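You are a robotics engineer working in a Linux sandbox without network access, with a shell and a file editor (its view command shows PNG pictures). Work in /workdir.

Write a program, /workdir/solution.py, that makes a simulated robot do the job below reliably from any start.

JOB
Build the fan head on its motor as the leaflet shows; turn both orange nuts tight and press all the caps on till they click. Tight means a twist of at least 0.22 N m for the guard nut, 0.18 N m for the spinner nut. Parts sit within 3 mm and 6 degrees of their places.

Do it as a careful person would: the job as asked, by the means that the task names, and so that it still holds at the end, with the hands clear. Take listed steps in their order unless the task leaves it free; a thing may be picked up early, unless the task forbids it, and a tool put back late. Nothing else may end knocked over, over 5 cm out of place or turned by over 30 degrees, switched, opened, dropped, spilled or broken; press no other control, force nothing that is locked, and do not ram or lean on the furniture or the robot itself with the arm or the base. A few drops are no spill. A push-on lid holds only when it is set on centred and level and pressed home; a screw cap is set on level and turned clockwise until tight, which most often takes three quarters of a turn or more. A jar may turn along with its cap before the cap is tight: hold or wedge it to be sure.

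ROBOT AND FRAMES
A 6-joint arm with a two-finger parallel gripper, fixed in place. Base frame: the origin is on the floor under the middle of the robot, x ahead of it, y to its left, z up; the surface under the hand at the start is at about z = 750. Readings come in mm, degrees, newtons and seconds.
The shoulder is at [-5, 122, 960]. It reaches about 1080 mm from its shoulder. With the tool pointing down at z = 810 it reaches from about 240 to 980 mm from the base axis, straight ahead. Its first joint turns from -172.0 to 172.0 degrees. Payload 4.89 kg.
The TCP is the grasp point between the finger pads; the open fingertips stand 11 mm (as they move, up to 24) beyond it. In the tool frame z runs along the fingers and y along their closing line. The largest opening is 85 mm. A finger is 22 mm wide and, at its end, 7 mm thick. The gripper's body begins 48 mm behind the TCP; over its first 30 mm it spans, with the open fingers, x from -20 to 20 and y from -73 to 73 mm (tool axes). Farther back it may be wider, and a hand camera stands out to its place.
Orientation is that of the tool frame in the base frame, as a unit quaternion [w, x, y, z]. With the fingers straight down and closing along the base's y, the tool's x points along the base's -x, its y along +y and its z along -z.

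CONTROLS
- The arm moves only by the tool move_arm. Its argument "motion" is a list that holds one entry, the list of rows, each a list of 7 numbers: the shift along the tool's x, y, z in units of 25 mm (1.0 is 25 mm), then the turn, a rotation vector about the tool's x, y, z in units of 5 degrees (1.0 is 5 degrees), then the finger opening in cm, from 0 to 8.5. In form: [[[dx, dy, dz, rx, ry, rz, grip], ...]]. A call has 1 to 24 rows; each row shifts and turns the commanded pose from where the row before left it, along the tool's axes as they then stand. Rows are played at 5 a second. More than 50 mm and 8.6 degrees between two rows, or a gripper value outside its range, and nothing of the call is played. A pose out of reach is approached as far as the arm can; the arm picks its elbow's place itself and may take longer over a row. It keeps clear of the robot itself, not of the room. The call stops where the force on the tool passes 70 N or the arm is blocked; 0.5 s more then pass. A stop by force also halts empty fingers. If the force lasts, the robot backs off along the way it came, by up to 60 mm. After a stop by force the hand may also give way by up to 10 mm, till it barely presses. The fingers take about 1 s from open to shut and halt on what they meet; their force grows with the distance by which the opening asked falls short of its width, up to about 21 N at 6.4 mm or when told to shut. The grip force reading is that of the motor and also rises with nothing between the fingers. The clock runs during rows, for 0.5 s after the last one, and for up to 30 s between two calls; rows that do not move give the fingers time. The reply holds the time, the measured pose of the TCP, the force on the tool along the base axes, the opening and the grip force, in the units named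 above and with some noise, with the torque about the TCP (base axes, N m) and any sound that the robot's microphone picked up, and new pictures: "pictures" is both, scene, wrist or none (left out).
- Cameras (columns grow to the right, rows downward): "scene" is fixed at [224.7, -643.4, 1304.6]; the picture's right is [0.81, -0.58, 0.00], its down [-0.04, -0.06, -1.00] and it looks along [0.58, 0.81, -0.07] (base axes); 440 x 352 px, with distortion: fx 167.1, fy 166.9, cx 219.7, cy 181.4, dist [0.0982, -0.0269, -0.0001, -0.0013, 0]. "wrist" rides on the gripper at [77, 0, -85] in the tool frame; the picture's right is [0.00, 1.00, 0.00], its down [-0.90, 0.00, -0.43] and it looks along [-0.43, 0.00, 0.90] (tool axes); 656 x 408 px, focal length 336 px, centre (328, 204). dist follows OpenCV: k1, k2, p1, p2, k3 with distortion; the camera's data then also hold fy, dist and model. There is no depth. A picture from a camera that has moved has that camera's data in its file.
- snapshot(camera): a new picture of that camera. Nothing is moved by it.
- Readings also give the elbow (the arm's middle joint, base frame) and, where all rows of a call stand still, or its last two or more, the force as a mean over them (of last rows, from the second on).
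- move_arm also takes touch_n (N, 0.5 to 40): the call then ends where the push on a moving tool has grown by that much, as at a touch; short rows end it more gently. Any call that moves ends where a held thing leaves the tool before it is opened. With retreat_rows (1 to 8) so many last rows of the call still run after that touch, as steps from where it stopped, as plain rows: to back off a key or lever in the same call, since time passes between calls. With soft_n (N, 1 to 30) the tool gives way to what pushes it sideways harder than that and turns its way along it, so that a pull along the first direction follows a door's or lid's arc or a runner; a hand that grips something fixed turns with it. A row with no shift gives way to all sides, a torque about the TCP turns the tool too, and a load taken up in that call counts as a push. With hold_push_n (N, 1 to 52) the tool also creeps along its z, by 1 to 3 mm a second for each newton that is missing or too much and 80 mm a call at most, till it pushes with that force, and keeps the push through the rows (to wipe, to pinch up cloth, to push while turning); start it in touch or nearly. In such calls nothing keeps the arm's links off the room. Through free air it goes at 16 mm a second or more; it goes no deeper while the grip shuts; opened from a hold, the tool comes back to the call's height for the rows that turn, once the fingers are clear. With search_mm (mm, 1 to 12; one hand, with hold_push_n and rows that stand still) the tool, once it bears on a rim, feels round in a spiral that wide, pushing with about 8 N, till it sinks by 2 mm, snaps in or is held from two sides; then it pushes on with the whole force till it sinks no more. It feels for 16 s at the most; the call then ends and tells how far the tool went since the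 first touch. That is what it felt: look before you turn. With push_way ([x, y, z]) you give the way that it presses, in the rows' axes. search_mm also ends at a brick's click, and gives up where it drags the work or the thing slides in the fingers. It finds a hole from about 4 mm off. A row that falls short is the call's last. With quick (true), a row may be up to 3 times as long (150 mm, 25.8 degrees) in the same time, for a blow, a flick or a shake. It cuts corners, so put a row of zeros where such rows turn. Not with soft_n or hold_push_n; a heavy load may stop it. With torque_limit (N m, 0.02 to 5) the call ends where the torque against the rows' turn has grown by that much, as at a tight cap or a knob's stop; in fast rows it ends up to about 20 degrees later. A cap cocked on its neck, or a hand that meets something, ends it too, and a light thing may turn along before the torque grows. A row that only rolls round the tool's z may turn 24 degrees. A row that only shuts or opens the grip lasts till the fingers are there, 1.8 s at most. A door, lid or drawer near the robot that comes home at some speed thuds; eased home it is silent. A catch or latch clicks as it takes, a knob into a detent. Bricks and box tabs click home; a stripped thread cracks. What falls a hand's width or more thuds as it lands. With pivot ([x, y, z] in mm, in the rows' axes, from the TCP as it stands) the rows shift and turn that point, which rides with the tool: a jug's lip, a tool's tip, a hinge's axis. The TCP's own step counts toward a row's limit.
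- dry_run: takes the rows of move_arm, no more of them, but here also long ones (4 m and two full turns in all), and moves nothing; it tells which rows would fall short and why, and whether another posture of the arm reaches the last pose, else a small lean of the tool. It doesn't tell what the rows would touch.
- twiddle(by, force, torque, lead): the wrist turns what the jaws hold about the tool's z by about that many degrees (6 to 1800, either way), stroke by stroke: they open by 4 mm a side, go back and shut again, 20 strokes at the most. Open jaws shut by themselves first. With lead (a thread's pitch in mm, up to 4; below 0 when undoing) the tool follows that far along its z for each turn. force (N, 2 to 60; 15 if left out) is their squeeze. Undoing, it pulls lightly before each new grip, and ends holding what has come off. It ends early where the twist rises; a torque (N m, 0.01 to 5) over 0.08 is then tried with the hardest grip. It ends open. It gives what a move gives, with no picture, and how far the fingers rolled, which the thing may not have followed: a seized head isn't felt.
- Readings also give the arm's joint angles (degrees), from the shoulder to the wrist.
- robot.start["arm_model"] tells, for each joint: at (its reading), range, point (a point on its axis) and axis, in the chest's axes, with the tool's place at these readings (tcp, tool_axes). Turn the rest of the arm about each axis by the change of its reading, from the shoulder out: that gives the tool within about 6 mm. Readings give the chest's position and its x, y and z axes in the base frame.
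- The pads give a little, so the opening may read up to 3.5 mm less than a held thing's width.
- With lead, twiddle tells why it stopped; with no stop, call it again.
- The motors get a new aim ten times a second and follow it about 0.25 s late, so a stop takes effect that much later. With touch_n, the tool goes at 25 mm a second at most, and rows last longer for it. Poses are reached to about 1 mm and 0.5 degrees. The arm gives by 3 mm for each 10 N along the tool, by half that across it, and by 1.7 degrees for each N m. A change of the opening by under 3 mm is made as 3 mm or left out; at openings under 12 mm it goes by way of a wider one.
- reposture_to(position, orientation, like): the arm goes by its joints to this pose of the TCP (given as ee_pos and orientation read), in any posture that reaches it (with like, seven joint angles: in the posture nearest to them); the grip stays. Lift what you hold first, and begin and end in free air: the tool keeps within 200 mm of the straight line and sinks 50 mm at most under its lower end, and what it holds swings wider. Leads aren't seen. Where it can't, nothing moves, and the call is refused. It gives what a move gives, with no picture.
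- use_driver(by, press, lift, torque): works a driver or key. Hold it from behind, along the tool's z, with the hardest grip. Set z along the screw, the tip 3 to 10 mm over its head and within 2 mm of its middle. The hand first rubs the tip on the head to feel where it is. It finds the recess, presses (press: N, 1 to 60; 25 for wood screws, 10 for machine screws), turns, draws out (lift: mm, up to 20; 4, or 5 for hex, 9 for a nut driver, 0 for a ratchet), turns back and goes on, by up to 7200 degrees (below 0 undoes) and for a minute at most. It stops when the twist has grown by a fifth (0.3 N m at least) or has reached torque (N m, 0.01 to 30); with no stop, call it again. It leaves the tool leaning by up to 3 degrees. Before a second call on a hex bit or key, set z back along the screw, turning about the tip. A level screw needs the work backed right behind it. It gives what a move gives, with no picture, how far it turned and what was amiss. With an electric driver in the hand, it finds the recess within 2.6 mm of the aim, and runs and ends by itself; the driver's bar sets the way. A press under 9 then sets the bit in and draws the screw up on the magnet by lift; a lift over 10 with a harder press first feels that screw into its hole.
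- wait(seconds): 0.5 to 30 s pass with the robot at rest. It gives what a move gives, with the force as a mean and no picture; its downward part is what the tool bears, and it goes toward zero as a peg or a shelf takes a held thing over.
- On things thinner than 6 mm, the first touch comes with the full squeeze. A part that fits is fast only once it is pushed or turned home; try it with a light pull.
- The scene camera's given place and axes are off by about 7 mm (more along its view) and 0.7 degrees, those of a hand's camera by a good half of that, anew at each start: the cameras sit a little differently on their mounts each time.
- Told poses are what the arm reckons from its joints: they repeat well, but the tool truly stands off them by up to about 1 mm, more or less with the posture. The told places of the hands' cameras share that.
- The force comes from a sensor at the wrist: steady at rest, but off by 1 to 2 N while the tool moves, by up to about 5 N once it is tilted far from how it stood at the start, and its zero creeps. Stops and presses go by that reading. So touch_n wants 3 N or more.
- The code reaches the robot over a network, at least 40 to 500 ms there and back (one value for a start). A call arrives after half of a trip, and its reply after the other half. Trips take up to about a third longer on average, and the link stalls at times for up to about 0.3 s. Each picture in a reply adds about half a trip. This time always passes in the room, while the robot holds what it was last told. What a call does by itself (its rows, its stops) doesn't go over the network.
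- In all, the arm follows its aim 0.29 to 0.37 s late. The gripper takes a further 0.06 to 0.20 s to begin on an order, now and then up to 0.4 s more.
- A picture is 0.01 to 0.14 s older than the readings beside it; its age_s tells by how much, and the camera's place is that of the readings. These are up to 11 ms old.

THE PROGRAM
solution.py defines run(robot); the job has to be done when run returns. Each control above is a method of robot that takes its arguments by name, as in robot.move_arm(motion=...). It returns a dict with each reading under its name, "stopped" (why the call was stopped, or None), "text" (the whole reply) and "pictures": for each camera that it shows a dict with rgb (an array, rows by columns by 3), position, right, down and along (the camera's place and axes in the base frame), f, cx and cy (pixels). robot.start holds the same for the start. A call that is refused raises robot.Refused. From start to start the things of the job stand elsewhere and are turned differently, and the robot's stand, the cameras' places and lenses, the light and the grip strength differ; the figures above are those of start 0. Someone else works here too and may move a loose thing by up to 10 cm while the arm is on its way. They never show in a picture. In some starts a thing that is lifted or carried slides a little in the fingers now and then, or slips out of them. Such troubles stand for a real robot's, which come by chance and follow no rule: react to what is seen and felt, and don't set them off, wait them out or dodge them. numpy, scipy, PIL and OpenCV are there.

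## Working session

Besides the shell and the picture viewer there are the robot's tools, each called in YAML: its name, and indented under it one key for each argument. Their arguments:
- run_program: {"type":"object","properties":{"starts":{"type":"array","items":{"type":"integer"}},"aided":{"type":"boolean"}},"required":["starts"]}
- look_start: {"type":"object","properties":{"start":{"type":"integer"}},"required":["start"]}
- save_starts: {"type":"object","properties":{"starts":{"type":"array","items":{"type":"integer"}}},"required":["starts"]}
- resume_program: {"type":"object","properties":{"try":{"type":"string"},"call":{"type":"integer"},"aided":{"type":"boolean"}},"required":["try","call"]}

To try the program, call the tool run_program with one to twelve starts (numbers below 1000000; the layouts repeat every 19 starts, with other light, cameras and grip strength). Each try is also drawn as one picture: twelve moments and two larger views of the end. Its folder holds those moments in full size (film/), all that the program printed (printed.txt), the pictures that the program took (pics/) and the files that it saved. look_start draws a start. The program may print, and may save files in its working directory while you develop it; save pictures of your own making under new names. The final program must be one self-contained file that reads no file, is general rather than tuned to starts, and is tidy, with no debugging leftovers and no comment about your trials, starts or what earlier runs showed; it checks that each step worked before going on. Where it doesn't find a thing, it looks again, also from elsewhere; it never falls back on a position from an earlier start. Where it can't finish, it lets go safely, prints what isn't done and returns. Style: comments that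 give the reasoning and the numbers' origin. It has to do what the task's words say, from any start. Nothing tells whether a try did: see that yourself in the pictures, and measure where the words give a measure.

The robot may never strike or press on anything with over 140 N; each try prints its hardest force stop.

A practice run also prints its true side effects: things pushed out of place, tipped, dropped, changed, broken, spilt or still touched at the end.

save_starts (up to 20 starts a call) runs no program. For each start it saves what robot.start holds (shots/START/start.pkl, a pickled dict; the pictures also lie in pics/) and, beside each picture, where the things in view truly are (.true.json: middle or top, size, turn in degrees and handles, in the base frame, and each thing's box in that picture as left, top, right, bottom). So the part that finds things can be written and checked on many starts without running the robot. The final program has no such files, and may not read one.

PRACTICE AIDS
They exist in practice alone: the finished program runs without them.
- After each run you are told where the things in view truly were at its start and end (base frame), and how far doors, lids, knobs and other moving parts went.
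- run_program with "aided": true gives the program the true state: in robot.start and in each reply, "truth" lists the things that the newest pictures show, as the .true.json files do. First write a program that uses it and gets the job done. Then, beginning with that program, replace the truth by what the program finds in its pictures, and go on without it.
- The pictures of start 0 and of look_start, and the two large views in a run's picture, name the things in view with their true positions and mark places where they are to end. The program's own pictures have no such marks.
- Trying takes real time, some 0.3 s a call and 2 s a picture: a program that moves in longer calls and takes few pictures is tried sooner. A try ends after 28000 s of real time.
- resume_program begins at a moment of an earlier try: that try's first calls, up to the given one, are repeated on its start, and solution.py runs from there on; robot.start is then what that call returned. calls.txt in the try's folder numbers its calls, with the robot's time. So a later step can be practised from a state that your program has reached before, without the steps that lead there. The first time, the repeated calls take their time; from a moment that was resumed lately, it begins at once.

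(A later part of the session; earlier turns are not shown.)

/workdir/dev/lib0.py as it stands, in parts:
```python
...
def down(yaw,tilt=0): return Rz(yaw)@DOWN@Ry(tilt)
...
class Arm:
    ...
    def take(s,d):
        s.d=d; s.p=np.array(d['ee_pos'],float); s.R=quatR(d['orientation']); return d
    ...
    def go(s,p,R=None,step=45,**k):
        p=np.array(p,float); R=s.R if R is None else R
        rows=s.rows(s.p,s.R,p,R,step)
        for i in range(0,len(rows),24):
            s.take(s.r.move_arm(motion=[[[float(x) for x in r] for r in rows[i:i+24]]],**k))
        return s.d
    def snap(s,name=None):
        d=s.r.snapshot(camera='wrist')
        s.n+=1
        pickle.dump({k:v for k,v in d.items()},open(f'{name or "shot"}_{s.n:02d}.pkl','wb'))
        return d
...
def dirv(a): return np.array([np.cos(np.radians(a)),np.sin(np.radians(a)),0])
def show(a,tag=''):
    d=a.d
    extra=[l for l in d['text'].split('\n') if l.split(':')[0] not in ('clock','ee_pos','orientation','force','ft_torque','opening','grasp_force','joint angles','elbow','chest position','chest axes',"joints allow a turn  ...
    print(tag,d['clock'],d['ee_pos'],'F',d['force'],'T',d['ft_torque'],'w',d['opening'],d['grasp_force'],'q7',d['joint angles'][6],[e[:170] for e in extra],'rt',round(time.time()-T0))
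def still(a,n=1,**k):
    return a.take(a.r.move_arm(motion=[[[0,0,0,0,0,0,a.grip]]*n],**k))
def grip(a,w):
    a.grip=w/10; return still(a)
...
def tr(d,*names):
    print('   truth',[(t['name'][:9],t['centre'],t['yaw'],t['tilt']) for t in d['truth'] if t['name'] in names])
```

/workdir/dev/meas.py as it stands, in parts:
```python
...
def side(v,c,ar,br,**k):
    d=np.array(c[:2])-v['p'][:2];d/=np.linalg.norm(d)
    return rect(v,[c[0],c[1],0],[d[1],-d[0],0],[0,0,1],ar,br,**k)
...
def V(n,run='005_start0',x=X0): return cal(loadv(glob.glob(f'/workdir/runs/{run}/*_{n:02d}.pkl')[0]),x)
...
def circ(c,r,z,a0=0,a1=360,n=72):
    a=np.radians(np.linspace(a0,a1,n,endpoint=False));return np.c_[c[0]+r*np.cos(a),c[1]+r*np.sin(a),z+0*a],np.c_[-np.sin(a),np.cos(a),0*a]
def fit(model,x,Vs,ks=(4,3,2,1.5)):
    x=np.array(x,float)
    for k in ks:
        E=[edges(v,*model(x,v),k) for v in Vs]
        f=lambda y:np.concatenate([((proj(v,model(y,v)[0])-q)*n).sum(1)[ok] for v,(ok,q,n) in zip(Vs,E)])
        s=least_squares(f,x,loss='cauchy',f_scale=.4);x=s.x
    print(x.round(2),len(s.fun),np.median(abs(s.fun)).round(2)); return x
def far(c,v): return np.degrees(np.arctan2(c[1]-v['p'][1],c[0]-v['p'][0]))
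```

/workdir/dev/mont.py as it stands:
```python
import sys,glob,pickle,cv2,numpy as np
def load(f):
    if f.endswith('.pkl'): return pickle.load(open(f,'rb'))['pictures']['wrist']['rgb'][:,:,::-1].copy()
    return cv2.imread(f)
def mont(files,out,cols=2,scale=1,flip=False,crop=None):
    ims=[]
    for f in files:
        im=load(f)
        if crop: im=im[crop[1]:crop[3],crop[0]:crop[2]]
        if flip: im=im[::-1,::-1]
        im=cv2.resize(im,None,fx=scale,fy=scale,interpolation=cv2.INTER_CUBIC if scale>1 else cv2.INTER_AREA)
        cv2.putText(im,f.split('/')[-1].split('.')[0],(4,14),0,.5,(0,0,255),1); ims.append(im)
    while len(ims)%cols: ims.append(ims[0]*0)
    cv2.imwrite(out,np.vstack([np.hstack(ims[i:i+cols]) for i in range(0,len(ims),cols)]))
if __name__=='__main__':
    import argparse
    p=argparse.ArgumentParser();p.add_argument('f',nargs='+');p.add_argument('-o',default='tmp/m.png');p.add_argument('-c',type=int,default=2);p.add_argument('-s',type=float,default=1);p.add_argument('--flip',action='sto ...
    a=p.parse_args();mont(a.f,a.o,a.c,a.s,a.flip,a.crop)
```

View /workdir/tmp/m1.png

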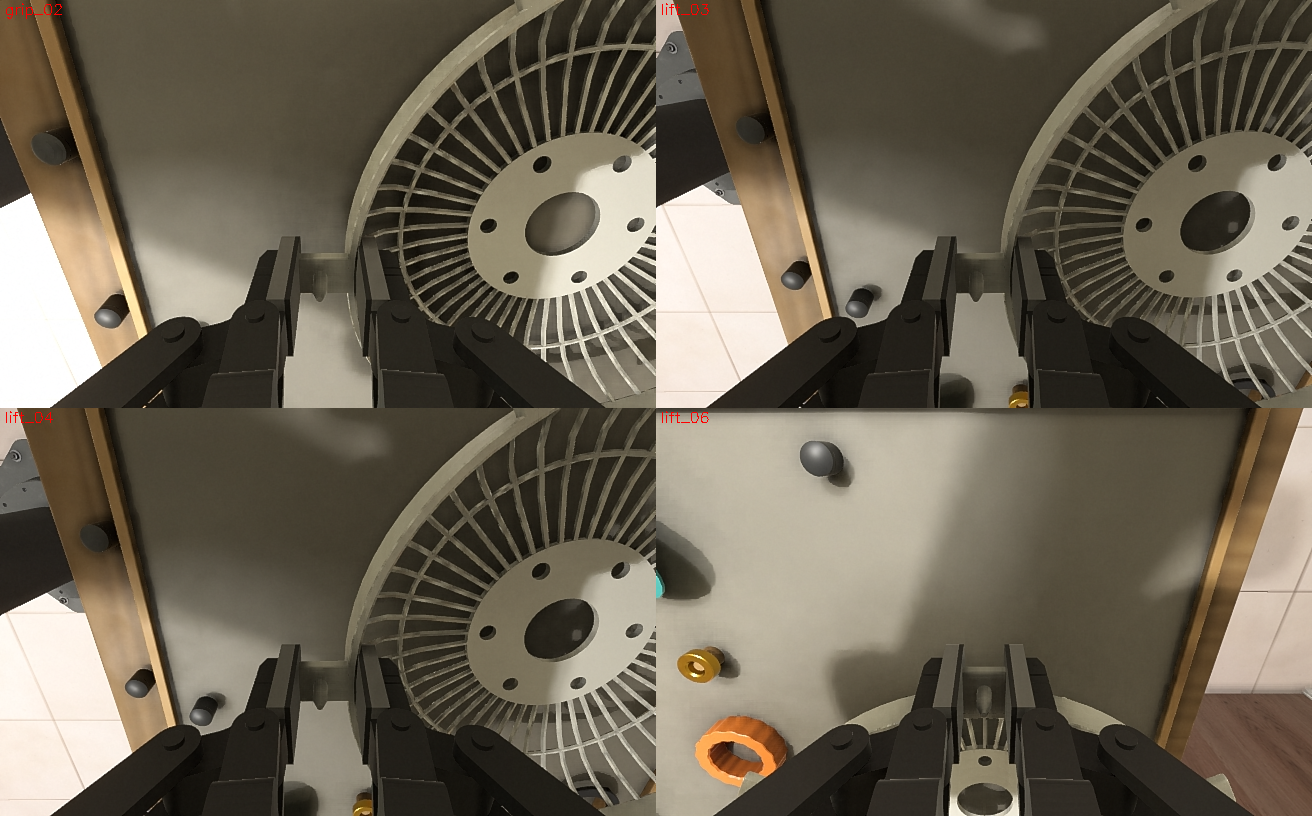

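```bash
cd /workdir; cat dev/lib0.py > solution.py; cat >> solution.py <<'E'
def run(robot):
    a=Arm(robot)
    P=80*u+800*v
    R=down(20)
    a.go(P+z*930,R); show(a,'far')
    p0=P+z*930; c=np.zeros(3); log=[]
    def mv(*ds):
        nonlocal c
        rows=[[*(R.T@np.array(d,float)/25),0,0,0,8.5] for d in ds]
        pp=a.p.copy()
        a.take(robot.move_arm(motion=[[[float(x) for x in r] for r in rows]])); c=c+np.sum(ds,0)
        print(np.round(ds,2).tolist() if len(ds)<3 else (len(ds),ds[0]),'moved',(a.p-pp).round(1),'err',(a.p-p0-c).round(1),a.d['orientation'],a.d['elbow'])
    for i in range(14): mv((.2,0,0))
    for i in range(8): mv((-.2,0,0))
    for i in range(8): mv((0,0,-.2))
    for i in range(8): mv((.2,0,3),(0,0,-3))
    for i in range(8): mv((3.2,3,0),(-3,-3,0))
    for i in range(6): mv((.2,0,-3))
    for i in range(4): mv(*[(0,0,-.5)]*6)
E
```

```text
(no output)
```

run_program:
  starts: [0]
  aided: true

```text
start 0: the program ran to its end; ended at 63 s after 57 calls; force stops 0; side effects: none; picture: runs/009_start0/film.png
truly, at the start (base frame, mm): rear guard middle [444.0, 610.0, 784.0], turned -15.0 degrees; guard washer middle [608.0, 552.0, 768.0], turned -45.0 degrees; drive collar middle [499.0, 442.0, 769.0], turned -45.0 degrees; vane hub middle [827.0, 332.0, 766.0], turned -45.0 degrees; fan vane middle [454.0, 376.0, 775.0], turned 45.0 degrees; fan vane middle [504.0, 327.0, 775.0], turned 45.0 degrees; fan vane middle [553.0, 277.0, 775.0], turned 45.0 degrees; fan vane middle [603.0, 228.0, 775.0], turned 45.0 degrees; fan vane middle [652.0, 178.0, 775.0], turned 45.0 degrees; clamp disc middle [771.0, 276.0, 769.0], turned -45.0 degrees; front guard middle [885.0, 168.0, 786.0], turned -15.0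 degrees; guard nut middle [548.0, 491.0, 765.0], turned -45.0 degrees; spinner nut middle [719.0, 224.0, 769.0], turned -45.0 degrees; rim cap middle [637.0, 101.0, 757.0], turned 23.0 degrees; rim cap middle [707.0, 69.0, 765.0], turned -77.0 degrees; rim cap middle [765.0, 65.0, 765.0], turned -45.0 degrees
truly, at the end (base frame, mm): rear guard middle [444.0, 610.0, 784.0], turned -15.0 degrees; guard washer middle [608.0, 552.0, 768.0], turned -45.0 degrees; vane hub middle [827.0, 332.0, 766.0], turned -45.0 degrees; fan vane middle [454.0, 376.0, 775.0], turned 45.0 degrees; fan vane middle [504.0, 327.0, 775.0], turned 45.0 degrees; fan vane middle [553.0, 277.0, 775.0], turned 45.0 degrees; fan vane middle [603.0, 228.0, 775.0], turned 45.0 degrees; fan vane middle [652.0, 178.0, 775.0], turned 45.0 degrees; clamp disc middle [771.0, 276.0, 769.0], turned -45.0 degrees; front guard middle [885.0, 168.0, 786.0], turned -15.0 degrees; guard nut middle [548.0, 491.0, 765.0], turned -45.0 degrees; spinner nut middle [719.0, 224.0, 769.0], turned -45.0 degrees; hub cap middle [810.0, 18.0, 769.0], turned -45.0 degrees; motor housing middle [668.0, 392.0, 833.0], turned -45.0 degrees; fan head tray middle [636.0, 361.0, 764.0], turned -45.0 degrees; fan head leaflet middle [970.0, 457.0, 883.0], turned -45.0 degrees

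[[0.2, 0.0, 3.0], [0.0, 0.0, -3.0]] moved [ 0.8 -0.4 -0.1] err [ 0.5 -0.7  0.1] [0.001, -0.173, 0.985, -0.001] [289.1, 149.9, 1284.9]
[[0.2, 0.0, 3.0], [0.0, 0.0, -3.0]] moved [ 0.2 -0.1 -0.4] err [ 0.5 -0.8 -0.3] [0.001, -0.173, 0.985, -0.001] [289.1, 149.9, 1284.9]
[[3.2, 3.0, 0.0], [-3.0, -3.0, 0.0]] moved [0.7 0.5 0.1] err [ 1.  -0.3 -0.2] [0.001, -0.173, 0.985, -0.001] [289.1, 151.1, 1284.9]
[[3.2, 3.0, 0.0], [-3.0, -3.0, 0.0]] moved [0.1 0.1 0.2] err [ 0.9 -0.2 -0. ] [0.001, -0.173, 0.985, -0.001] [289.1, 151.1, 1284.9]
[[3.2, 3.0, 0.0], [-3.0, -3.0, 0.0]] moved [ 0.1 -0.3 -0.1] err [ 0.8 -0.5 -0.1] [0.002, -0.173, 0.985, -0.001] [289.1, 151.1, 1284.9]
[[3.2, 3.0, 0.0], [-3.0, -3.0, 0.0]] moved [0.1 0.5 0. ] err [ 0.7 -0.  -0.1] [0.001, -0.173, 0.985, -0.001] [289.0, 150.9, 1284.0]
[[3.2, 3.0, 0.0], [-3.0, -3.0, 0.0]] moved [0.3 0.  0.3] err [ 0.8 -0.   0.2] [0.002, -0.173, 0.985, -0.001] [290.0, 151.0, 1283.9]
[[3.2, 3.0, 0.0], [-3.0, -3.0, 0.0]] moved [-0.2 -0.8 -0.4] err [ 0.4 -0.8 -0.2] [0.002, -0.173, 0.985, -0.001] [289.0, 150.1, 1285.0]
[[3.2, 3.0, 0.0], [-3.0, -3.0, 0.0]] moved [0.5 0.5 0.1] err [ 0.7 -0.3 -0.1] [0.001, -0.173, 0.985, -0.001] [290.1, 151.0, 1283.8]
[[3.2, 3.0, 0.0], [-3.0, -3.0, 0.0]] moved [ 0.4 -0.7  0.1] err [ 0.9 -1.  -0. ] [0.002, -0.173, 0.985, -0.001] [290.1, 151.0, 1283.8]
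[[0.2, 0.0, -3.0]] moved [-0.1  0.3 -3.1] err [ 0.6 -0.7 -0.1] [0.001, -0.173, 0.985, -0.001] [290.1, 151.0, 1283.8]
[[0.2, 0.0, -3.0]] moved [ 0.   0.2 -3.1] err [ 0.4 -0.5 -0.2] [0.001, -0.173, 0.985, -0.001] [290.9, 151.0, 1283.1]
[[0.2, 0.0, -3.0]] moved [-0.1 -0.1 -3. ] err [ 0.1 -0.6 -0.2] [0.001, -0.173, 0.985, -0.001] [291.9, 152.2, 1281.8]
[[0.2, 0.0, -3.0]] moved [ 1.  -0.9 -3.2] err [ 0.9 -1.5 -0.4] [0.001, -0.173, 0.985, -0.001] [292.9, 151.9, 1281.9]
[[0.2, 0.0, -3.0]] moved [ 0.6  1.1 -2.9] err [ 1.3 -0.4 -0.3] [0.001, -0.173, 0.985, -0.001] [293.9, 152.9, 1280.0]
[[0.2, 0.0, -3.0]] moved [-0.1 -0.1 -3.1] err [ 1.  -0.5 -0.4] [0.001, -0.173, 0.985, -0.001] [294.9, 153.1, 1279.0]
(6, (0, 0, -0.5)) moved [ 0.   0.  -2.7] err [ 1.  -0.5 -0.1] [0.001, -0.173, 0.985, -0.001] [295.1, 154.1, 1279.1]
(6, (0, 0, -0.5)) moved [ 0.1 -0.2 -3. ] err [ 1.1 -0.7 -0.1] [0.001, -0.173, 0.985, -0.001] [295.9, 154.1, 1278.0]
(6, (0, 0, -0.5)) moved [ 0.   0.  -2.9] err [ 1.1 -0.7 -0. ] [0.001, -0.173, 0.985, -0.001] [297.1, 155.1, 1276.9]
(6, (0, 0, -0.5)) moved [ 0.1  0.2 -3.4] err [ 1.2 -0.5 -0.4] [0.001, -0.173, 0.985, -0.001] [297.1, 155.1, 1276.9]
```

```bash
cd /workdir; head -36 runs/009_start0/printed.txt
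```

```text
far 2.0 [622.5, 509.2, 929.5] F [-0.1, -0.7, -0.2] T [0.08, -0.02, -0.04] w 85.3 0.0 q7 12.0 [] rt 2
[[0.2, 0.0, 0.0]] moved [-0.2 -0.2  0.2] err [-0.2 -0.1 -0.3] [0.001, -0.173, 0.985, -0.001] [286.1, 150.2, 1287.0]
[[0.2, 0.0, 0.0]] moved [0. 0. 0.] err [-0.4 -0.1 -0.3] [0.001, -0.173, 0.985, -0.001] [286.1, 150.2, 1287.0]
[[0.2, 0.0, 0.0]] moved [ 0.9 -0.6  0.1] err [ 0.3 -0.7 -0.2] [0.001, -0.173, 0.985, -0.001] [287.1, 149.9, 1287.1]
[[0.2, 0.0, 0.0]] moved [0.4 0.8 0. ] err [ 0.5  0.1 -0.2] [0.001, -0.173, 0.985, -0.001] [287.0, 149.9, 1285.9]
[[0.2, 0.0, 0.0]] moved [ 0.  -0.1 -0.1] err [ 0.3 -0.  -0.3] [0.001, -0.173, 0.985, -0.001] [287.0, 149.9, 1285.9]
[[0.2, 0.0, 0.0]] moved [0. 0. 0.] err [ 0.1 -0.  -0.3] [0.001, -0.173, 0.985, -0.001] [287.0, 149.9, 1285.9]
[[0.2, 0.0, 0.0]] moved [0. 0. 0.] err [-0.1 -0.  -0.3] [0.001, -0.173, 0.985, -0.001] [287.0, 149.9, 1285.9]
[[0.2, 0.0, 0.0]] moved [ 0.7 -0.4  0.1] err [ 0.4 -0.4 -0.2] [0.001, -0.173, 0.985, -0.001] [287.8, 150.0, 1286.1]
[[0.2, 0.0, 0.0]] moved [-0.1  0.   0. ] err [ 0.1 -0.4 -0.2] [0.001, -0.173, 0.985, -0.001] [287.8, 150.0, 1286.1]
[[0.2, 0.0, 0.0]] moved [0.1 0.  0. ] err [ 0.  -0.4 -0.2] [0.001, -0.173, 0.985, -0.001] [287.8, 150.0, 1286.1]
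[[0.2, 0.0, 0.0]] moved [0. 0. 0.] err [-0.2 -0.4 -0.2] [0.001, -0.173, 0.985, -0.001] [287.8, 150.0, 1286.1]
[[0.2, 0.0, 0.0]] moved [0. 0. 0.] err [-0.4 -0.4 -0.2] [0.001, -0.173, 0.985, -0.001] [287.8, 150.0, 1286.1]
[[0.2, 0.0, 0.0]] moved [ 1.8  0.2 -0.1] err [ 1.2 -0.2 -0.3] [0.001, -0.173, 0.985, -0.001] [289.0, 150.1, 1285.0]
[[0.2, 0.0, 0.0]] moved [ 0.   0.1 -0.1] err [ 1.  -0.1 -0.4] [0.001, -0.173, 0.985, -0.001] [289.0, 150.1, 1285.0]
[[-0.2, 0.0, 0.0]] moved [0. 0. 0.] err [ 1.2 -0.1 -0.4] [0.001, -0.173, 0.985, -0.001] [289.0, 150.1, 1285.0]
[[-0.2, 0.0, 0.0]] moved [0. 0. 0.] err [ 1.4 -0.1 -0.4] [0.001, -0.173, 0.985, -0.001] [289.0, 150.1, 1285.0]
[[-0.2, 0.0, 0.0]] moved [-1.6 -0.4  0.1] err [ 0.  -0.5 -0.3] [0.001, -0.173, 0.985, -0.001] [288.0, 150.2, 1286.1]
[[-0.2, 0.0, 0.0]] moved [0. 0. 0.] err [ 0.2 -0.5 -0.3] [0.001, -0.173, 0.985, -0.001] [288.0, 150.2, 1286.1]
[[-0.2, 0.0, 0.0]] moved [0. 0. 0.] err [ 0.4 -0.5 -0.3] [0.001, -0.173, 0.985, -0.001] [288.0, 150.2, 1286.1]
[[-0.2, 0.0, 0.0]] moved [0. 0. 0.] err [ 0.6 -0.5 -0.3] [0.001, -0.173, 0.985, -0.001] [288.0, 150.2, 1286.1]
[[-0.2, 0.0, 0.0]] moved [0. 0. 0.] err [ 0.8 -0.5 -0.3] [0.001, -0.173, 0.985, -0.001] [288.0, 150.2, 1286.1]
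[[-0.2, 0.0, 0.0]] moved [-0.8  0.6  0.2] err [ 0.2  0.1 -0.1] [0.001, -0.173, 0.985, -0.001] [287.1, 150.0, 1285.8]
[[0.0, 0.0, -0.2]] moved [0.1 0.  0. ] err [0.3 0.1 0.1] [0.001, -0.173, 0.985, -0.001] [287.1, 150.0, 1285.8]
[[0.0, 0.0, -0.2]] moved [0. 0. 0.] err [0.3 0.1 0.3] [0.001, -0.173, 0.985, -0.001] [287.1, 150.0, 1285.8]
[[0.0, 0.0, -0.2]] moved [0. 0. 0.] err [0.3 0.1 0.5] [0.001, -0.173, 0.985, -0.001] [287.1, 150.0, 1285.8]
[[0.0, 0.0, -0.2]] moved [-0.1  0.  -1.1] err [ 0.2  0.1 -0.4] [0.001, -0.173, 0.985, -0.001] [288.0, 150.1, 1285.9]
[[0.0, 0.0, -0.2]] moved [0. 0. 0.] err [ 0.2  0.1 -0.2] [0.001, -0.173, 0.985, -0.001] [288.0, 150.1, 1285.9]
[[0.0, 0.0, -0.2]] moved [0. 0. 0.] err [ 0.2  0.1 -0. ] [0.001, -0.173, 0.985, -0.001] [288.0, 150.1, 1285.9]
[[0.0, 0.0, -0.2]] moved [0. 0. 0.] err [0.2 0.1 0.2] [0.001, -0.173, 0.985, -0.001] [288.0, 150.1, 1285.9]
[[0.0, 0.0, -0.2]] moved [0. 0. 0.] err [0.2 0.1 0.4] [0.001, -0.173, 0.985, -0.001] [288.0, 150.1, 1285.9]
[[0.2, 0.0, 3.0], [0.0, 0.0, -3.0]] moved [ 0.1  0.1 -0.6] err [ 0.1  0.2 -0.2] [0.001, -0.173, 0.985, -0.001] [288.0, 150.1, 1285.9]
[[0.2, 0.0, 3.0], [0.0, 0.0, -3.0]] moved [ 0.   0.  -0.1] err [-0.1  0.2 -0.3] [0.001, -0.173, 0.985, -0.001] [288.1, 150.9, 1286.0]
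[[0.2, 0.0, 3.0], [0.0, 0.0, -3.0]] moved [ 0.7 -0.5  0.3] err [ 0.4 -0.3 -0. ] [0.001, -0.173, 0.985, -0.001] [288.0, 150.0, 1286.0]
[[0.2, 0.0, 3.0], [0.0, 0.0, -3.0]] moved [ 0.1  0.  -0.6] err [ 0.3 -0.3 -0.6] [0.001, -0.173, 0.985, -0.001] [287.9, 150.1, 1285.1]
[[0.2, 0.0, 3.0], [0.0, 0.0, -3.0]] moved [0.1 0.1 0.5] err [ 0.2 -0.2 -0.1] [0.001, -0.173, 0.985, -0.001] [288.0, 150.1, 1285.9]
```

```bash
cd /workdir; cat > tmp/a.py <<'E'
import sys; sys.path.insert(0,'dev')
from meas import *
farm=lambda x,v:circ(x,x[2],x[3],far(x,v)-100,far(x,v)+100)
nearm=lambda x,v:circ(x,x[2],x[3],far(x,v)+80,far(x,v)+280)
for n,ids,c,r,z,ri in (('washer',(13,14,15),(607.7,552.5),25,770,16.7),('nut',(16,17,18),(547.7,492.5),24.5,772,16),('collar',(19,20,21),(498,443),9.5,772,4.5),('disc',(31,32,33),(770.5,277),26,772,4.5),('hub',(34,35,36),(827,333.5),26,774,4),('hubcap',(37,38,39),(809.7,19),19,772,0),('spin',(28,29,30),(719,225.5),15,773,0),('cap',(25,26,27),(363,432),7,771,0)):
    print(n); Vs=[V(i) for i in ids]
    x=fit(farm,[*c,r,z],Vs)
    if ri: fit(nearm,[*x[:2],ri,z],Vs)
k=dict(s=10,grid=5,gamma=.6)
a=[side(V(30),(719,225.5),(-23,23),(745,790),**k),side(V(27),(362.7,431.9),(-23,23),(745,790),**k),side(V(39),(809.7,19),(-23,23),(745,790),**k)]
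b=[side(V(36),(827,333.5),(-23,23),(730,775),**k),side(V(2),(667.75,393.95),(-23,23),(868,913),s=10,grid=5),side(V(6),(667.75,393.95),(-23,23),(868,913),s=10,grid=5)]
cv2.imwrite('tmp/m1.png',np.vstack([np.hstack(a),np.hstack(b)]))
E
python3 tmp/a.py
```

```text
washer
[607.97 552.8   24.76 770.45] 216 0.27
[608.02 552.85  16.86 769.63] 189 0.27
nut
[547.69 492.88  24.36 772.52] 198 0.48
[547.92 493.44  16.17 770.72] 196 0.44
collar
[498.3  443.26   9.13 772.81] 211 0.25
[498.52 442.6    3.81 772.03] 190 0.33
disc
[770.25 277.21  25.77 772.85] 216 0.25
[770.29 277.21   4.27 771.89] 216 0.25
hub
[827.25 334.61  25.97 773.73] 167 0.23
[827.02 334.27   4.19 774.15] 178 0.22
hubcap
[809.31  19.33  18.47 773.13] 200 0.38
spin
[718.85 225.77  14.27 774.81] 189 0.53
cap
[362.22 431.62   6.85 771.58] 215 0.46
```

View /workdir/tmp/m1.png

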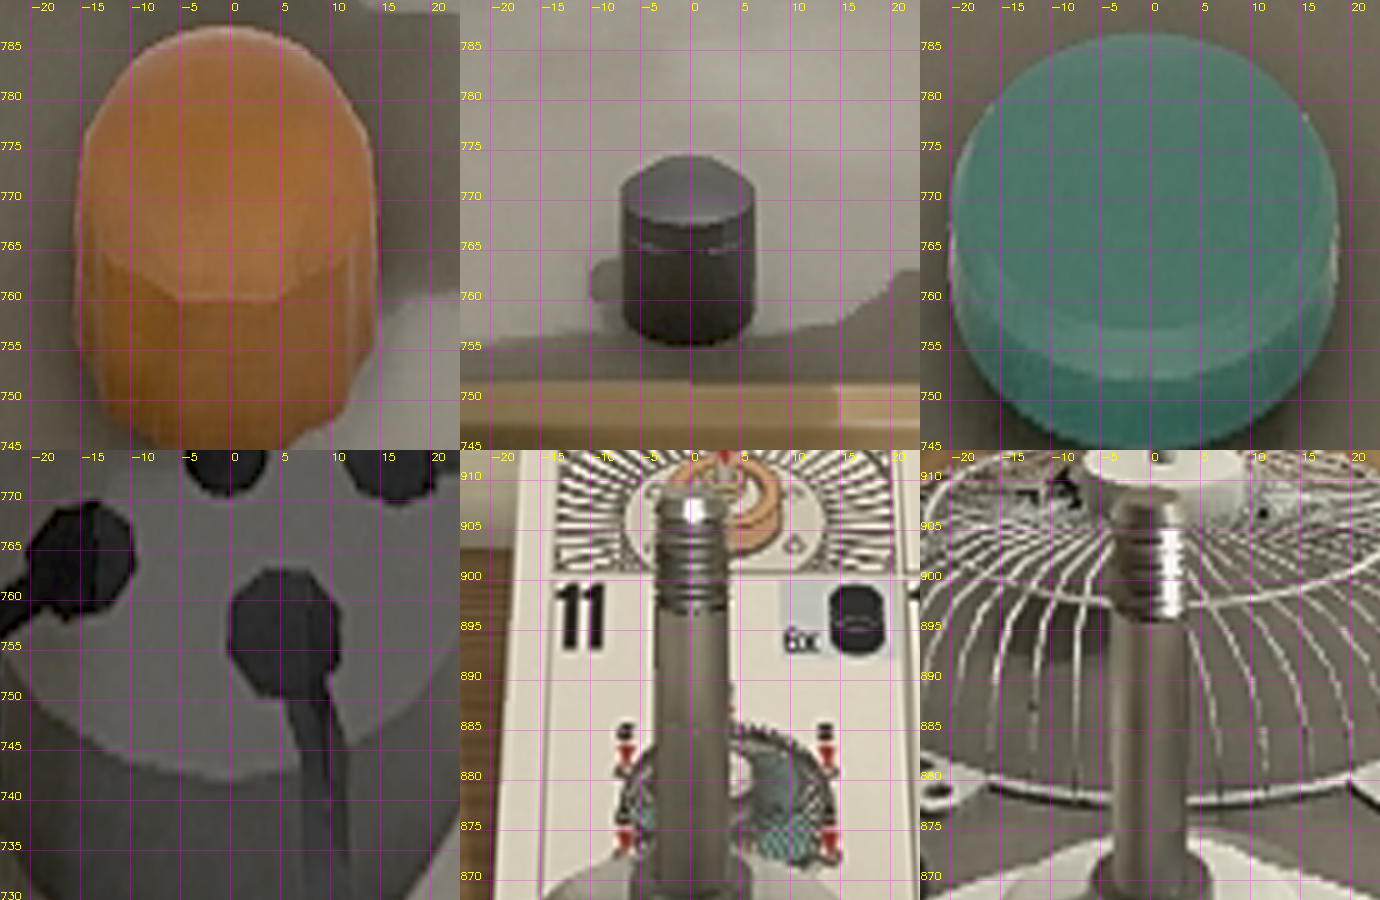

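```bash
cd /workdir; cat >> dev/lib0.py <<'E'
def tip(w): return np.sqrt(57.15**2-(w/2-5.6)**2)-33.6
M=np.array([667.75,393.95,0])
def settle(a,p,tol=.35,n=4):
    for i in range(n):
        if np.hypot(*(a.p-p)[:2])<tol: break
        a.go(p)
    print('   settle',i,(a.p-p).round(2))
def pick(a,P,zt,w,yaw,wo=None,zs=960):
    P=np.array([P[0],P[1],0.]);R=down(yaw); a.grip=(wo or w+14)/10
    a.go(P+z*max(a.p[2],zs),R); a.go(P+z*(zt+tip(w)+22),R); a.go(P+z*(zt+tip(w)),step=8); 
    grip(a,0); show(a,'grip')
    off=a.R.T@(P-a.p*[1,1,0]); print('   off',off.round(2))
    a.go(P+z*zs); return off[0]
def over(a,P,off,zt,w,yaw,zs=960):
    R=down(yaw); P=np.array([P[0],P[1],0.])-R[:,0]*off
    a.go(P+z*zs,R); a.go(P+z*(zt+tip(w)),R); settle(a,P+z*(zt+tip(w))); return P
E
cat dev/lib0.py > solution.py; cat >> solution.py <<'E'
def run(robot):
    a=Arm(robot)
    G=np.array([443.65,610.85,0])
    off=pick(a,G+113*dirv(-135),783.5,16,45,36,975)
    P=over(a,M+113*dirv(-105),off,783.5+90+22,16,75,975); tr(a.snap('rear'),'rear guard','motor housing')
    a.go(a.p-z*25,step=2,touch_n=5); show(a,'down'); tr(a.snap('rear'),'rear guard')
    if a.p[2]>899:
        still(a,2,hold_push_n=8,search_mm=3); show(a,'search'); tr(a.snap('rear'),'rear guard')
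    if a.p[2]>899:
        still(a,2,hold_push_n=8,search_mm=3); show(a,'search'); tr(a.snap('rear'),'rear guard')
    grip(a,30); a.go(a.p+z*60); tr(a.snap('rear'),'rear guard','fan vane','motor housing')
    off=pick(a,(608,552.8),766,50,45)
    P=over(a,M,off,868,50,-45); tr(a.snap('washer'),'guard washer')
    a.go(a.p-z*20,step=2,touch_n=4); show(a,'down')
    if a.p[2]>874:
        still(a,2,hold_push_n=6,search_mm=3); show(a,'search')
    grip(a,58); a.go(a.p+z*90); tr(a.snap('washer'),'guard washer','rear guard')
    off=pick(a,(547.8,493),764,50,45)
    P=over(a,M,off,868+7,50,45); tr(a.snap('nut'),'guard nut')
    a.go(a.p-z*20,step=2,touch_n=4); show(a,'down'); tr(a.snap('nut'),'guard nut')
E
```

```text
(no output)
```

run_program:
  starts: [0]
  aided: true

```text
start 0: the program ran to its end; ended at 65 s after 43 calls; force stops 0; side effects: fh nut is still touched; picture: runs/010_start0/film.png
truly, at the start (base frame, mm): rear guard middle [444.0, 610.0, 784.0], turned -15.0 degrees; guard washer middle [608.0, 552.0, 768.0], turned -45.0 degrees; drive collar middle [499.0, 442.0, 769.0], turned -45.0 degrees; vane hub middle [827.0, 332.0, 766.0], turned -45.0 degrees; fan vane middle [454.0, 376.0, 775.0], turned 45.0 degrees; fan vane middle [504.0, 327.0, 775.0], turned 45.0 degrees; fan vane middle [553.0, 277.0, 775.0], turned 45.0 degrees; fan vane middle [603.0, 228.0, 775.0], turned 45.0 degrees; fan vane middle [652.0, 178.0, 775.0], turned 45.0 degrees; clamp disc middle [771.0, 276.0, 769.0], turned -45.0 degrees; front guard middle [885.0, 168.0, 786.0], turned -15.0 degrees; guard nut middle [548.0, 491.0, 765.0], turned -45.0 degrees; spinner nut middle [719.0, 224.0, 769.0], turned -45.0 degrees; rim cap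 middle [637.0, 101.0, 757.0], turned 23.0 degrees; rim cap middle [707.0, 69.0, 765.0], turned -77.0 degrees; rim cap middle [765.0, 65.0, 765.0], turned -45.0 degrees
truly, at the end (base frame, mm): rear guard middle [420.0, 592.0, 784.0], turned -16.0 degrees; guard washer middle [669.0, 392.0, 849.0], turned -135.0 degrees; drive collar middle [499.0, 442.0, 769.0], turned -45.0 degrees; vane hub middle [827.0, 332.0, 766.0], turned -45.0 degrees; fan vane middle [453.0, 377.0, 773.0], turned 45.0 degrees; fan vane middle [502.0, 328.0, 773.0], turned 45.0 degrees; fan vane middle [552.0, 278.0, 773.0], turned 45.0 degrees; fan vane middle [602.0, 229.0, 773.0], turned 45.0 degrees; fan vane middle [651.0, 179.0, 773.0], turned 45.0 degrees; clamp disc middle [771.0, 276.0, 769.0], turned -45.0 degrees; front guard middle [885.0, 168.0, 786.0], turned -15.0 degrees; guard nut middle [668.0, 392.0, 868.0], turned -40.0 degrees; spinner nut middle [719.0, 224.0, 769.0], turned -45.0 degrees; hub cap middle [810.0, 18.0, 769.0], turned -45.0 degrees; motor housing middle [668.0, 392.0, 833.0], turned -45.0 degrees; fan head tray middle [636.0, 361.0, 764.0], turned -45.0 degrees
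grip 6.8 [363.1, 531.0, 807.3] F [0.4, -0.3, 0.4] T [0.01, 0.07, -0.04] w 15.9 20.9 q7 2.7 ['mean force: [0.22, -0.14, 0.53]'] rt 11
   off [-0.42 -0.49 -0.  ]
   settle 3 [ 0.01 -0.29 -0.6 ]
   truth [('rear guar', [420.0, 592.0, 784.0], -16.0, 0), ('motor hou', [668.0, 392.0, 833.0], -45.0, 0)]
down 18.6 [638.3, 284.2, 893.8] F [0.2, 0.0, 0.5] T [-0.03, 0.04, -0.01] w 0.0 15.5 q7 -60.8 [] rt 26
   truth [('rear guar', [420.0, 592.0, 784.0], -16.0, 0)]
   truth [('rear guar', [420.0, 592.0, 784.0], -16.0, 0), ('fan vane', [454.0, 376.0, 775.0], 45.0, 10), ('fan vane', [504.0, 327.0, 775.0], 45.0, 10), ('fan vane', [553.0, 277.0, 775.0], 45.0, 10), ('fan vane', [603.0, 228.0, 775.0], 45.0, 10), ('fan vane', [652.0, 178.0, 775.0], 45.0, 10), ('motor hou', [668.0, 392.0, 833.0], -45.0, 0)]
grip 30.4 [607.8, 553.2, 786.1] F [-0.1, 0.1, -0.1] T [-0.03, 0.0, -0.02] w 49.9 20.6 q7 -9.7 ['mean force: [0.07, 0.12, -0.02]'] rt 41
   off [ 0.14 -0.42  0.  ]
   settle 0 [-0.25  0.15  0.24]
   truth [('guard was', [667.0, 395.0, 871.0], -135.0, 1)]
down 38.3 [667.8, 393.6, 882.9] F [0.1, 0.2, -0.1] T [-0.03, 0.0, -0.03] w 49.9 20.5 q7 67.6 ["stopped in row 5: the force on the tool changed by as much as was asked; the commanded pose now lies on the row's line, as far along as the tool got"] rt 57
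search 43.2 [668.0, 392.1, 876.6] F [1.0, 0.2, 0.8] T [-0.03, -0.03, -0.02] w 49.9 20.4 q7 67.8 ['mean force: [0.13, -1.26, 5.03]', 'the tool went since the first touch: [0.2, -1.2, -3.8]', 'stopped in row 2: it sank and bears again, or is held from two sides; the commanded pose is now the measured one'] rt 74
   truth [('rear guar', [420.0, 592.0, 784.0], -16.0, 0), ('guard was', [668.0, 393.0, 859.0], -135.0, 24)]
grip 54.2 [548.1, 492.9, 784.6] F [0.0, 0.3, 0.4] T [-0.06, 0.01, -0.02] w 49.9 20.7 q7 -10.8 ['mean force: [0.03, 0.0, 0.28]'] rt 95
   off [0.14 0.28 0.  ]
   settle 3 [-0.15 -0.55 -0.26]
   truth [('guard nut', [667.0, 392.0, 876.0], -40.0, 1)]
down 64.4 [668.6, 393.7, 886.9] F [2.7, -0.9, 0.5] T [-0.09, 0.02, -0.04] w 49.6 19.8 q7 -22.5 ["stopped in row 7: the force on the tool changed by as much as was asked; the commanded pose now lies on the row's line, as far along as the tool got"] rt 123
   truth [('guard nut', [668.0, 392.0, 868.0], -40.0, 0)]
```

```bash
cd /workdir; R=$(ls -d runs/* | tail -1); head -12 $R/printed.txt; tail -1 $R/calls.txt; python3 dev/mont.py $(ls $R/pics/*wrist.png | tail -6) -c 3 -s .7 -o tmp/m1.png
```

```text
grip 6.8 [363.1, 531.0, 807.3] F [0.4, -0.3, 0.4] T [0.01, 0.07, -0.04] w 15.9 20.9 q7 2.7 ['mean force: [0.22, -0.14, 0.53]'] rt 11
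   off [-0.42 -0.49 -0.  ]
   settle 3 [ 0.01 -0.29 -0.6 ]
   truth [('rear guar', [420.0, 592.0, 784.0], -16.0, 0), ('motor hou', [668.0, 392.0, 833.0], -45.0, 0)]
down 18.6 [638.3, 284.2, 893.8] F [0.2, 0.0, 0.5] T [-0.03, 0.04, -0.01] w 0.0 15.5 q7 -60.8 [] rt 26
   truth [('rear guar', [420.0, 592.0, 784.0], -16.0, 0)]
   truth [('rear guar', [420.0, 592.0, 784.0], -16.0, 0), ('fan vane', [454.0, 376.0, 775.0], 45.0, 10), ('fan vane', [504.0, 327.0, 775.0], 45.0, 10), ('fan vane', [553.0, 277.0, 775.0], 45.0, 10), ('fan vane', [603.0, 228.0, 775.0], 45.0, 10), ('fan vane', [652.0, 178.0, 775.0], 45.0, 10), ('motor hou', [668.0, 392.0, 833.0], -45.0, 0)]
grip 30.4 [607.8, 553.2, 786.1] F [-0.1, 0.1, -0.1] T [-0.03, 0.0, -0.02] w 49.9 20.6 q7 -9.7 ['mean force: [0.07, 0.12, -0.02]'] rt 41
   off [ 0.14 -0.42  0.  ]
   settle 0 [-0.25  0.15  0.24]
   truth [('guard was', [667.0, 395.0, 871.0], -135.0, 1)]
down 38.3 [667.8, 393.6, 882.9] F [0.1, 0.2, -0.1] T [-0.03, 0.0, -0.03] w 49.9 20.5 q7 67.6 ["stopped in row 5: the force on the tool changed by as much as was asked; the commanded pose now lies on the row's line, as far along as the tool got"] rt 57
43 64.5 s snapshot
```

View /workdir/tmp/m1.png

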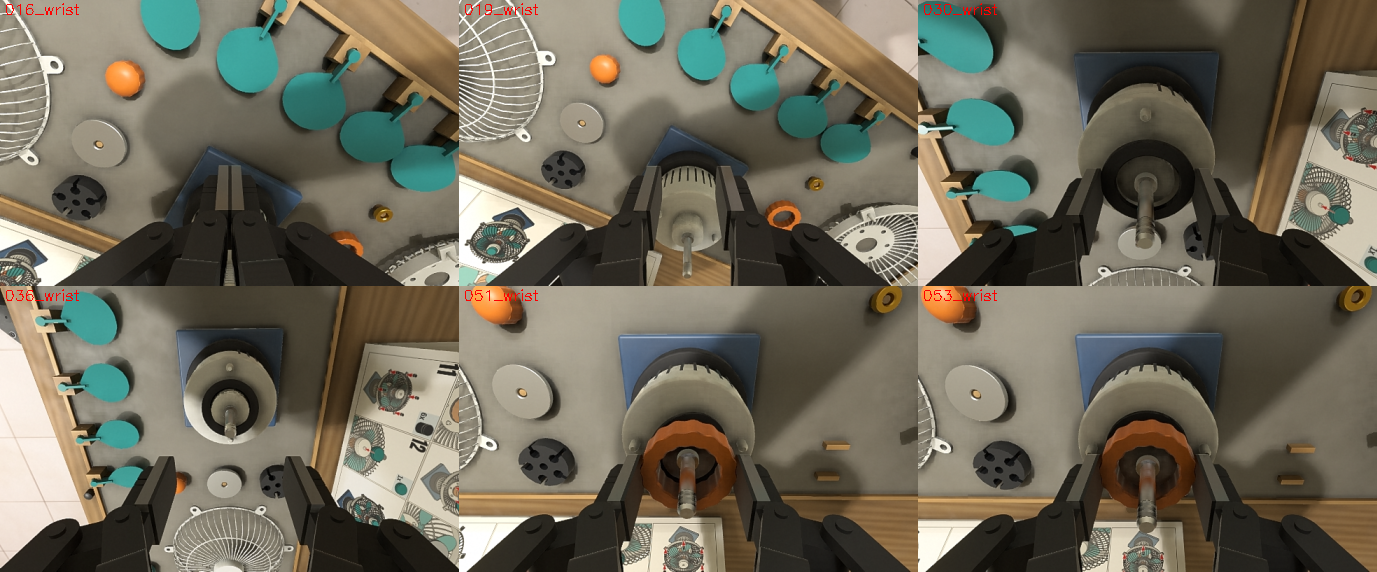

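```bash
cd /workdir; R=runs/010_start0; ls $R/film; head -12 $R/calls.txt; python3 - <<'E'
import cv2,glob
f=sorted(glob.glob('/workdir/runs/010_start0/film/*'))
print([cv2.imread(x).shape for x in f if x.endswith(('png','jpg'))][:3])
import json,numpy as np
u=np.array([.70711,-.70711]);v=np.array([.70711,.70711])
for s in range(19):
    T={}
    for c in ('scene','wrist'):
        for t in json.load(open(f'/workdir/shots/{s}/pics/000_{c}.true.json'))['things']: T[(t['name'],tuple(t['centre']))]=t
    d=np.array([t['centre'][:2] for t in T.values() if t['name']=='clamp disc'][0]); M=d-155*u+10*v
    print(s,M.round(),'reach',np.hypot(M[0]-60,M[1]).round(),[(t['name'][:7],int((t['centre'][:2]-M)@u),int((t['centre'][:2]-M)@v)) for t in T.values() if t['name'] in('rim cap','guard nut','spinner nut') or (s in(0,4,7,16) and t['name']!='fan vane')])
E
```

```text
00_0s.png
01_5s.png
02_11s.png
03_19s.png
04_25s.png
05_30s.png
06_43s.png
07_49s.png
08_54s.png
09_59s.png
10_65s.png
11_65s.png
1 1.9 s move_arm
2 3.9 s move_arm
3 5.3 s move_arm
4 6.8 s move_arm
5 8.3 s move_arm
6 11.0 s move_arm
7 12.2 s move_arm
8 13.1 s move_arm
9 14.1 s move_arm
10 15.1 s move_arm
11 15.2 s snapshot
12 18.6 s move_arm
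[(400, 640, 3), (400, 640, 3), (400, 640, 3)]
0 [668. 393.] reach 724.0 [('rear gu', -312, -5), ('guard w', -155, 69), ('drive c', -154, -84), ('vane hu', 155, 69), ('clamp d', 155, -10), ('front g', 311, -5), ('guard n', -154, -15), ('spinner', 155, -83), ('rim cap', 183, -228), ('rim cap', 256, -201), ('rim cap', 299, -163)]
1 [597. 463.] reach 709.0 [('guard n', -155, -14), ('spinner', 154, -82), ('rim cap', -9, -228), ('rim cap', 307, -192), ('rim cap', 299, -162)]
2 [632. 570.] reach 808.0 [('guard n', -108, -14), ('spinner', 116, -70), ('rim cap', 210, -163), ('rim cap', -209, -163), ('rim cap', 241, -186)]
3 [632. 499.] reach 759.0 [('guard n', -154, -14), ('spinner', 155, -82), ('rim cap', 147, -227), ('rim cap', 268, -181), ('rim cap', 300, -162)]
4 [632. 428.] reach 715.0 [('rear gu', -335, -10), ('vane hu', 155, 70), ('clamp d', 155, -10), ('front g', 311, -4), ('guard n', -154, -14), ('spinner', 94, 5), ('rim cap', 115, -227), ('rim cap', 202, -200), ('rim cap', 300, -162), ('hub cap', 365, -164), ('motor h', 0, 0)]
5 [738. 534.] reach 863.0 [('guard n', -154, -14), ('spinner', 89, -12), ('rim cap', -192, -239), ('rim cap', -320, -222), ('rim cap', -262, -195)]
6 [597. 534.] reach 757.0 [('guard n', -110, -23), ('spinner', 154, -82), ('rim cap', 210, -162), ('rim cap', 283, -199), ('rim cap', 299, -163)]
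7 [632. 570.] reach 808.0 [('rear gu', -310, -5), ('vane hu', 100, 78), ('clamp d', 155, -10), ('front g', 312, -5), ('guard n', -154, -14), ('spinner', 155, -82), ('rim cap', 292, -198), ('rim cap', 221, -224), ('rim cap', 300, -162), ('hub cap', 365, -165)]
8 [774. 428.] reach 833.0 [('guard n', -155, -14), ('spinner', 109, -90), ('rim cap', -209, -162), ('rim cap', 249, -224), ('rim cap', -195, -198)]
9 [668. 463.] reach 764.0 [('guard n', -155, -14), ('spinner', 90, -38), ('rim cap', 311, -195), ('rim cap', 253, -162), ('rim cap', 299, -162)]
10 [668. 534.] reach 809.0 [('guard n', -155, -14), ('spinner', 101, -67), ('rim cap', 209, -163), ('rim cap', 227, -201), ('rim cap', 299, -163)]
11 [632. 428.] reach 715.0 [('guard n', -103, -40), ('spinner', 101, -75), ('rim cap', 418, -228), ('rim cap', -209, -162), ('rim cap', 284, -195), ('rim cap', -371, -221)]
12 [632. 428.] reach 715.0 [('guard n', -103, -75), ('spinner', 155, -82), ('rim cap', 348, -227), ('rim cap', 183, -225), ('rim cap', 300, -162)]
13 [632. 428.] reach 715.0 [('guard n', -154, -14), ('spinner', 92, -8), ('rim cap', 260, -236), ('rim cap', 182, -227), ('rim cap', 300, -162)]
14 [738. 463.] reach 821.0 [('guard n', -154, -14), ('spinner', 111, -87), ('rim cap', 210, -162), ('rim cap', 86, -227), ('rim cap', 299, -162)]
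15 [597. 393.] reach 666.0 [('guard n', -154, -15), ('spinner', 155, -83), ('rim cap', -248, -181), ('rim cap', -198, -227), ('rim cap', -230, -229)]
16 [738. 393.] reach 784.0 [('rear gu', -330, 56), ('guard w', -154, 70), ('drive c', -154, -84), ('vane hu', 155, 69), ('clamp d', 155, -10), ('front g', 312, -5), ('guard n', -154, -14), ('spinner', 105, -89), ('rim cap', 244, -227), ('rim cap', -385, -182), ('rim cap', 39, -228)]
17 [703. 499.] reach 814.0 [('guard n', -154, -15), ('spinner', 96, -84), ('rim cap', 241, -195), ('rim cap', 238, -227), ('rim cap', 299, -163)]
18 [809. 463.] reach 881.0 [('guard n', -155, -14), ('spinner', 155, -82), ('rim cap', 241, -222), ('rim cap', -205, -226), ('rim cap', 302, -188)]
```

```bash
cd /workdir; R=runs/010_start0; python3 dev/mont.py $R/film/0[12]*.png -c 2 -s 4 --crop 150 170 330 320 -o tmp/m1.png
```

```text
(no output)
```

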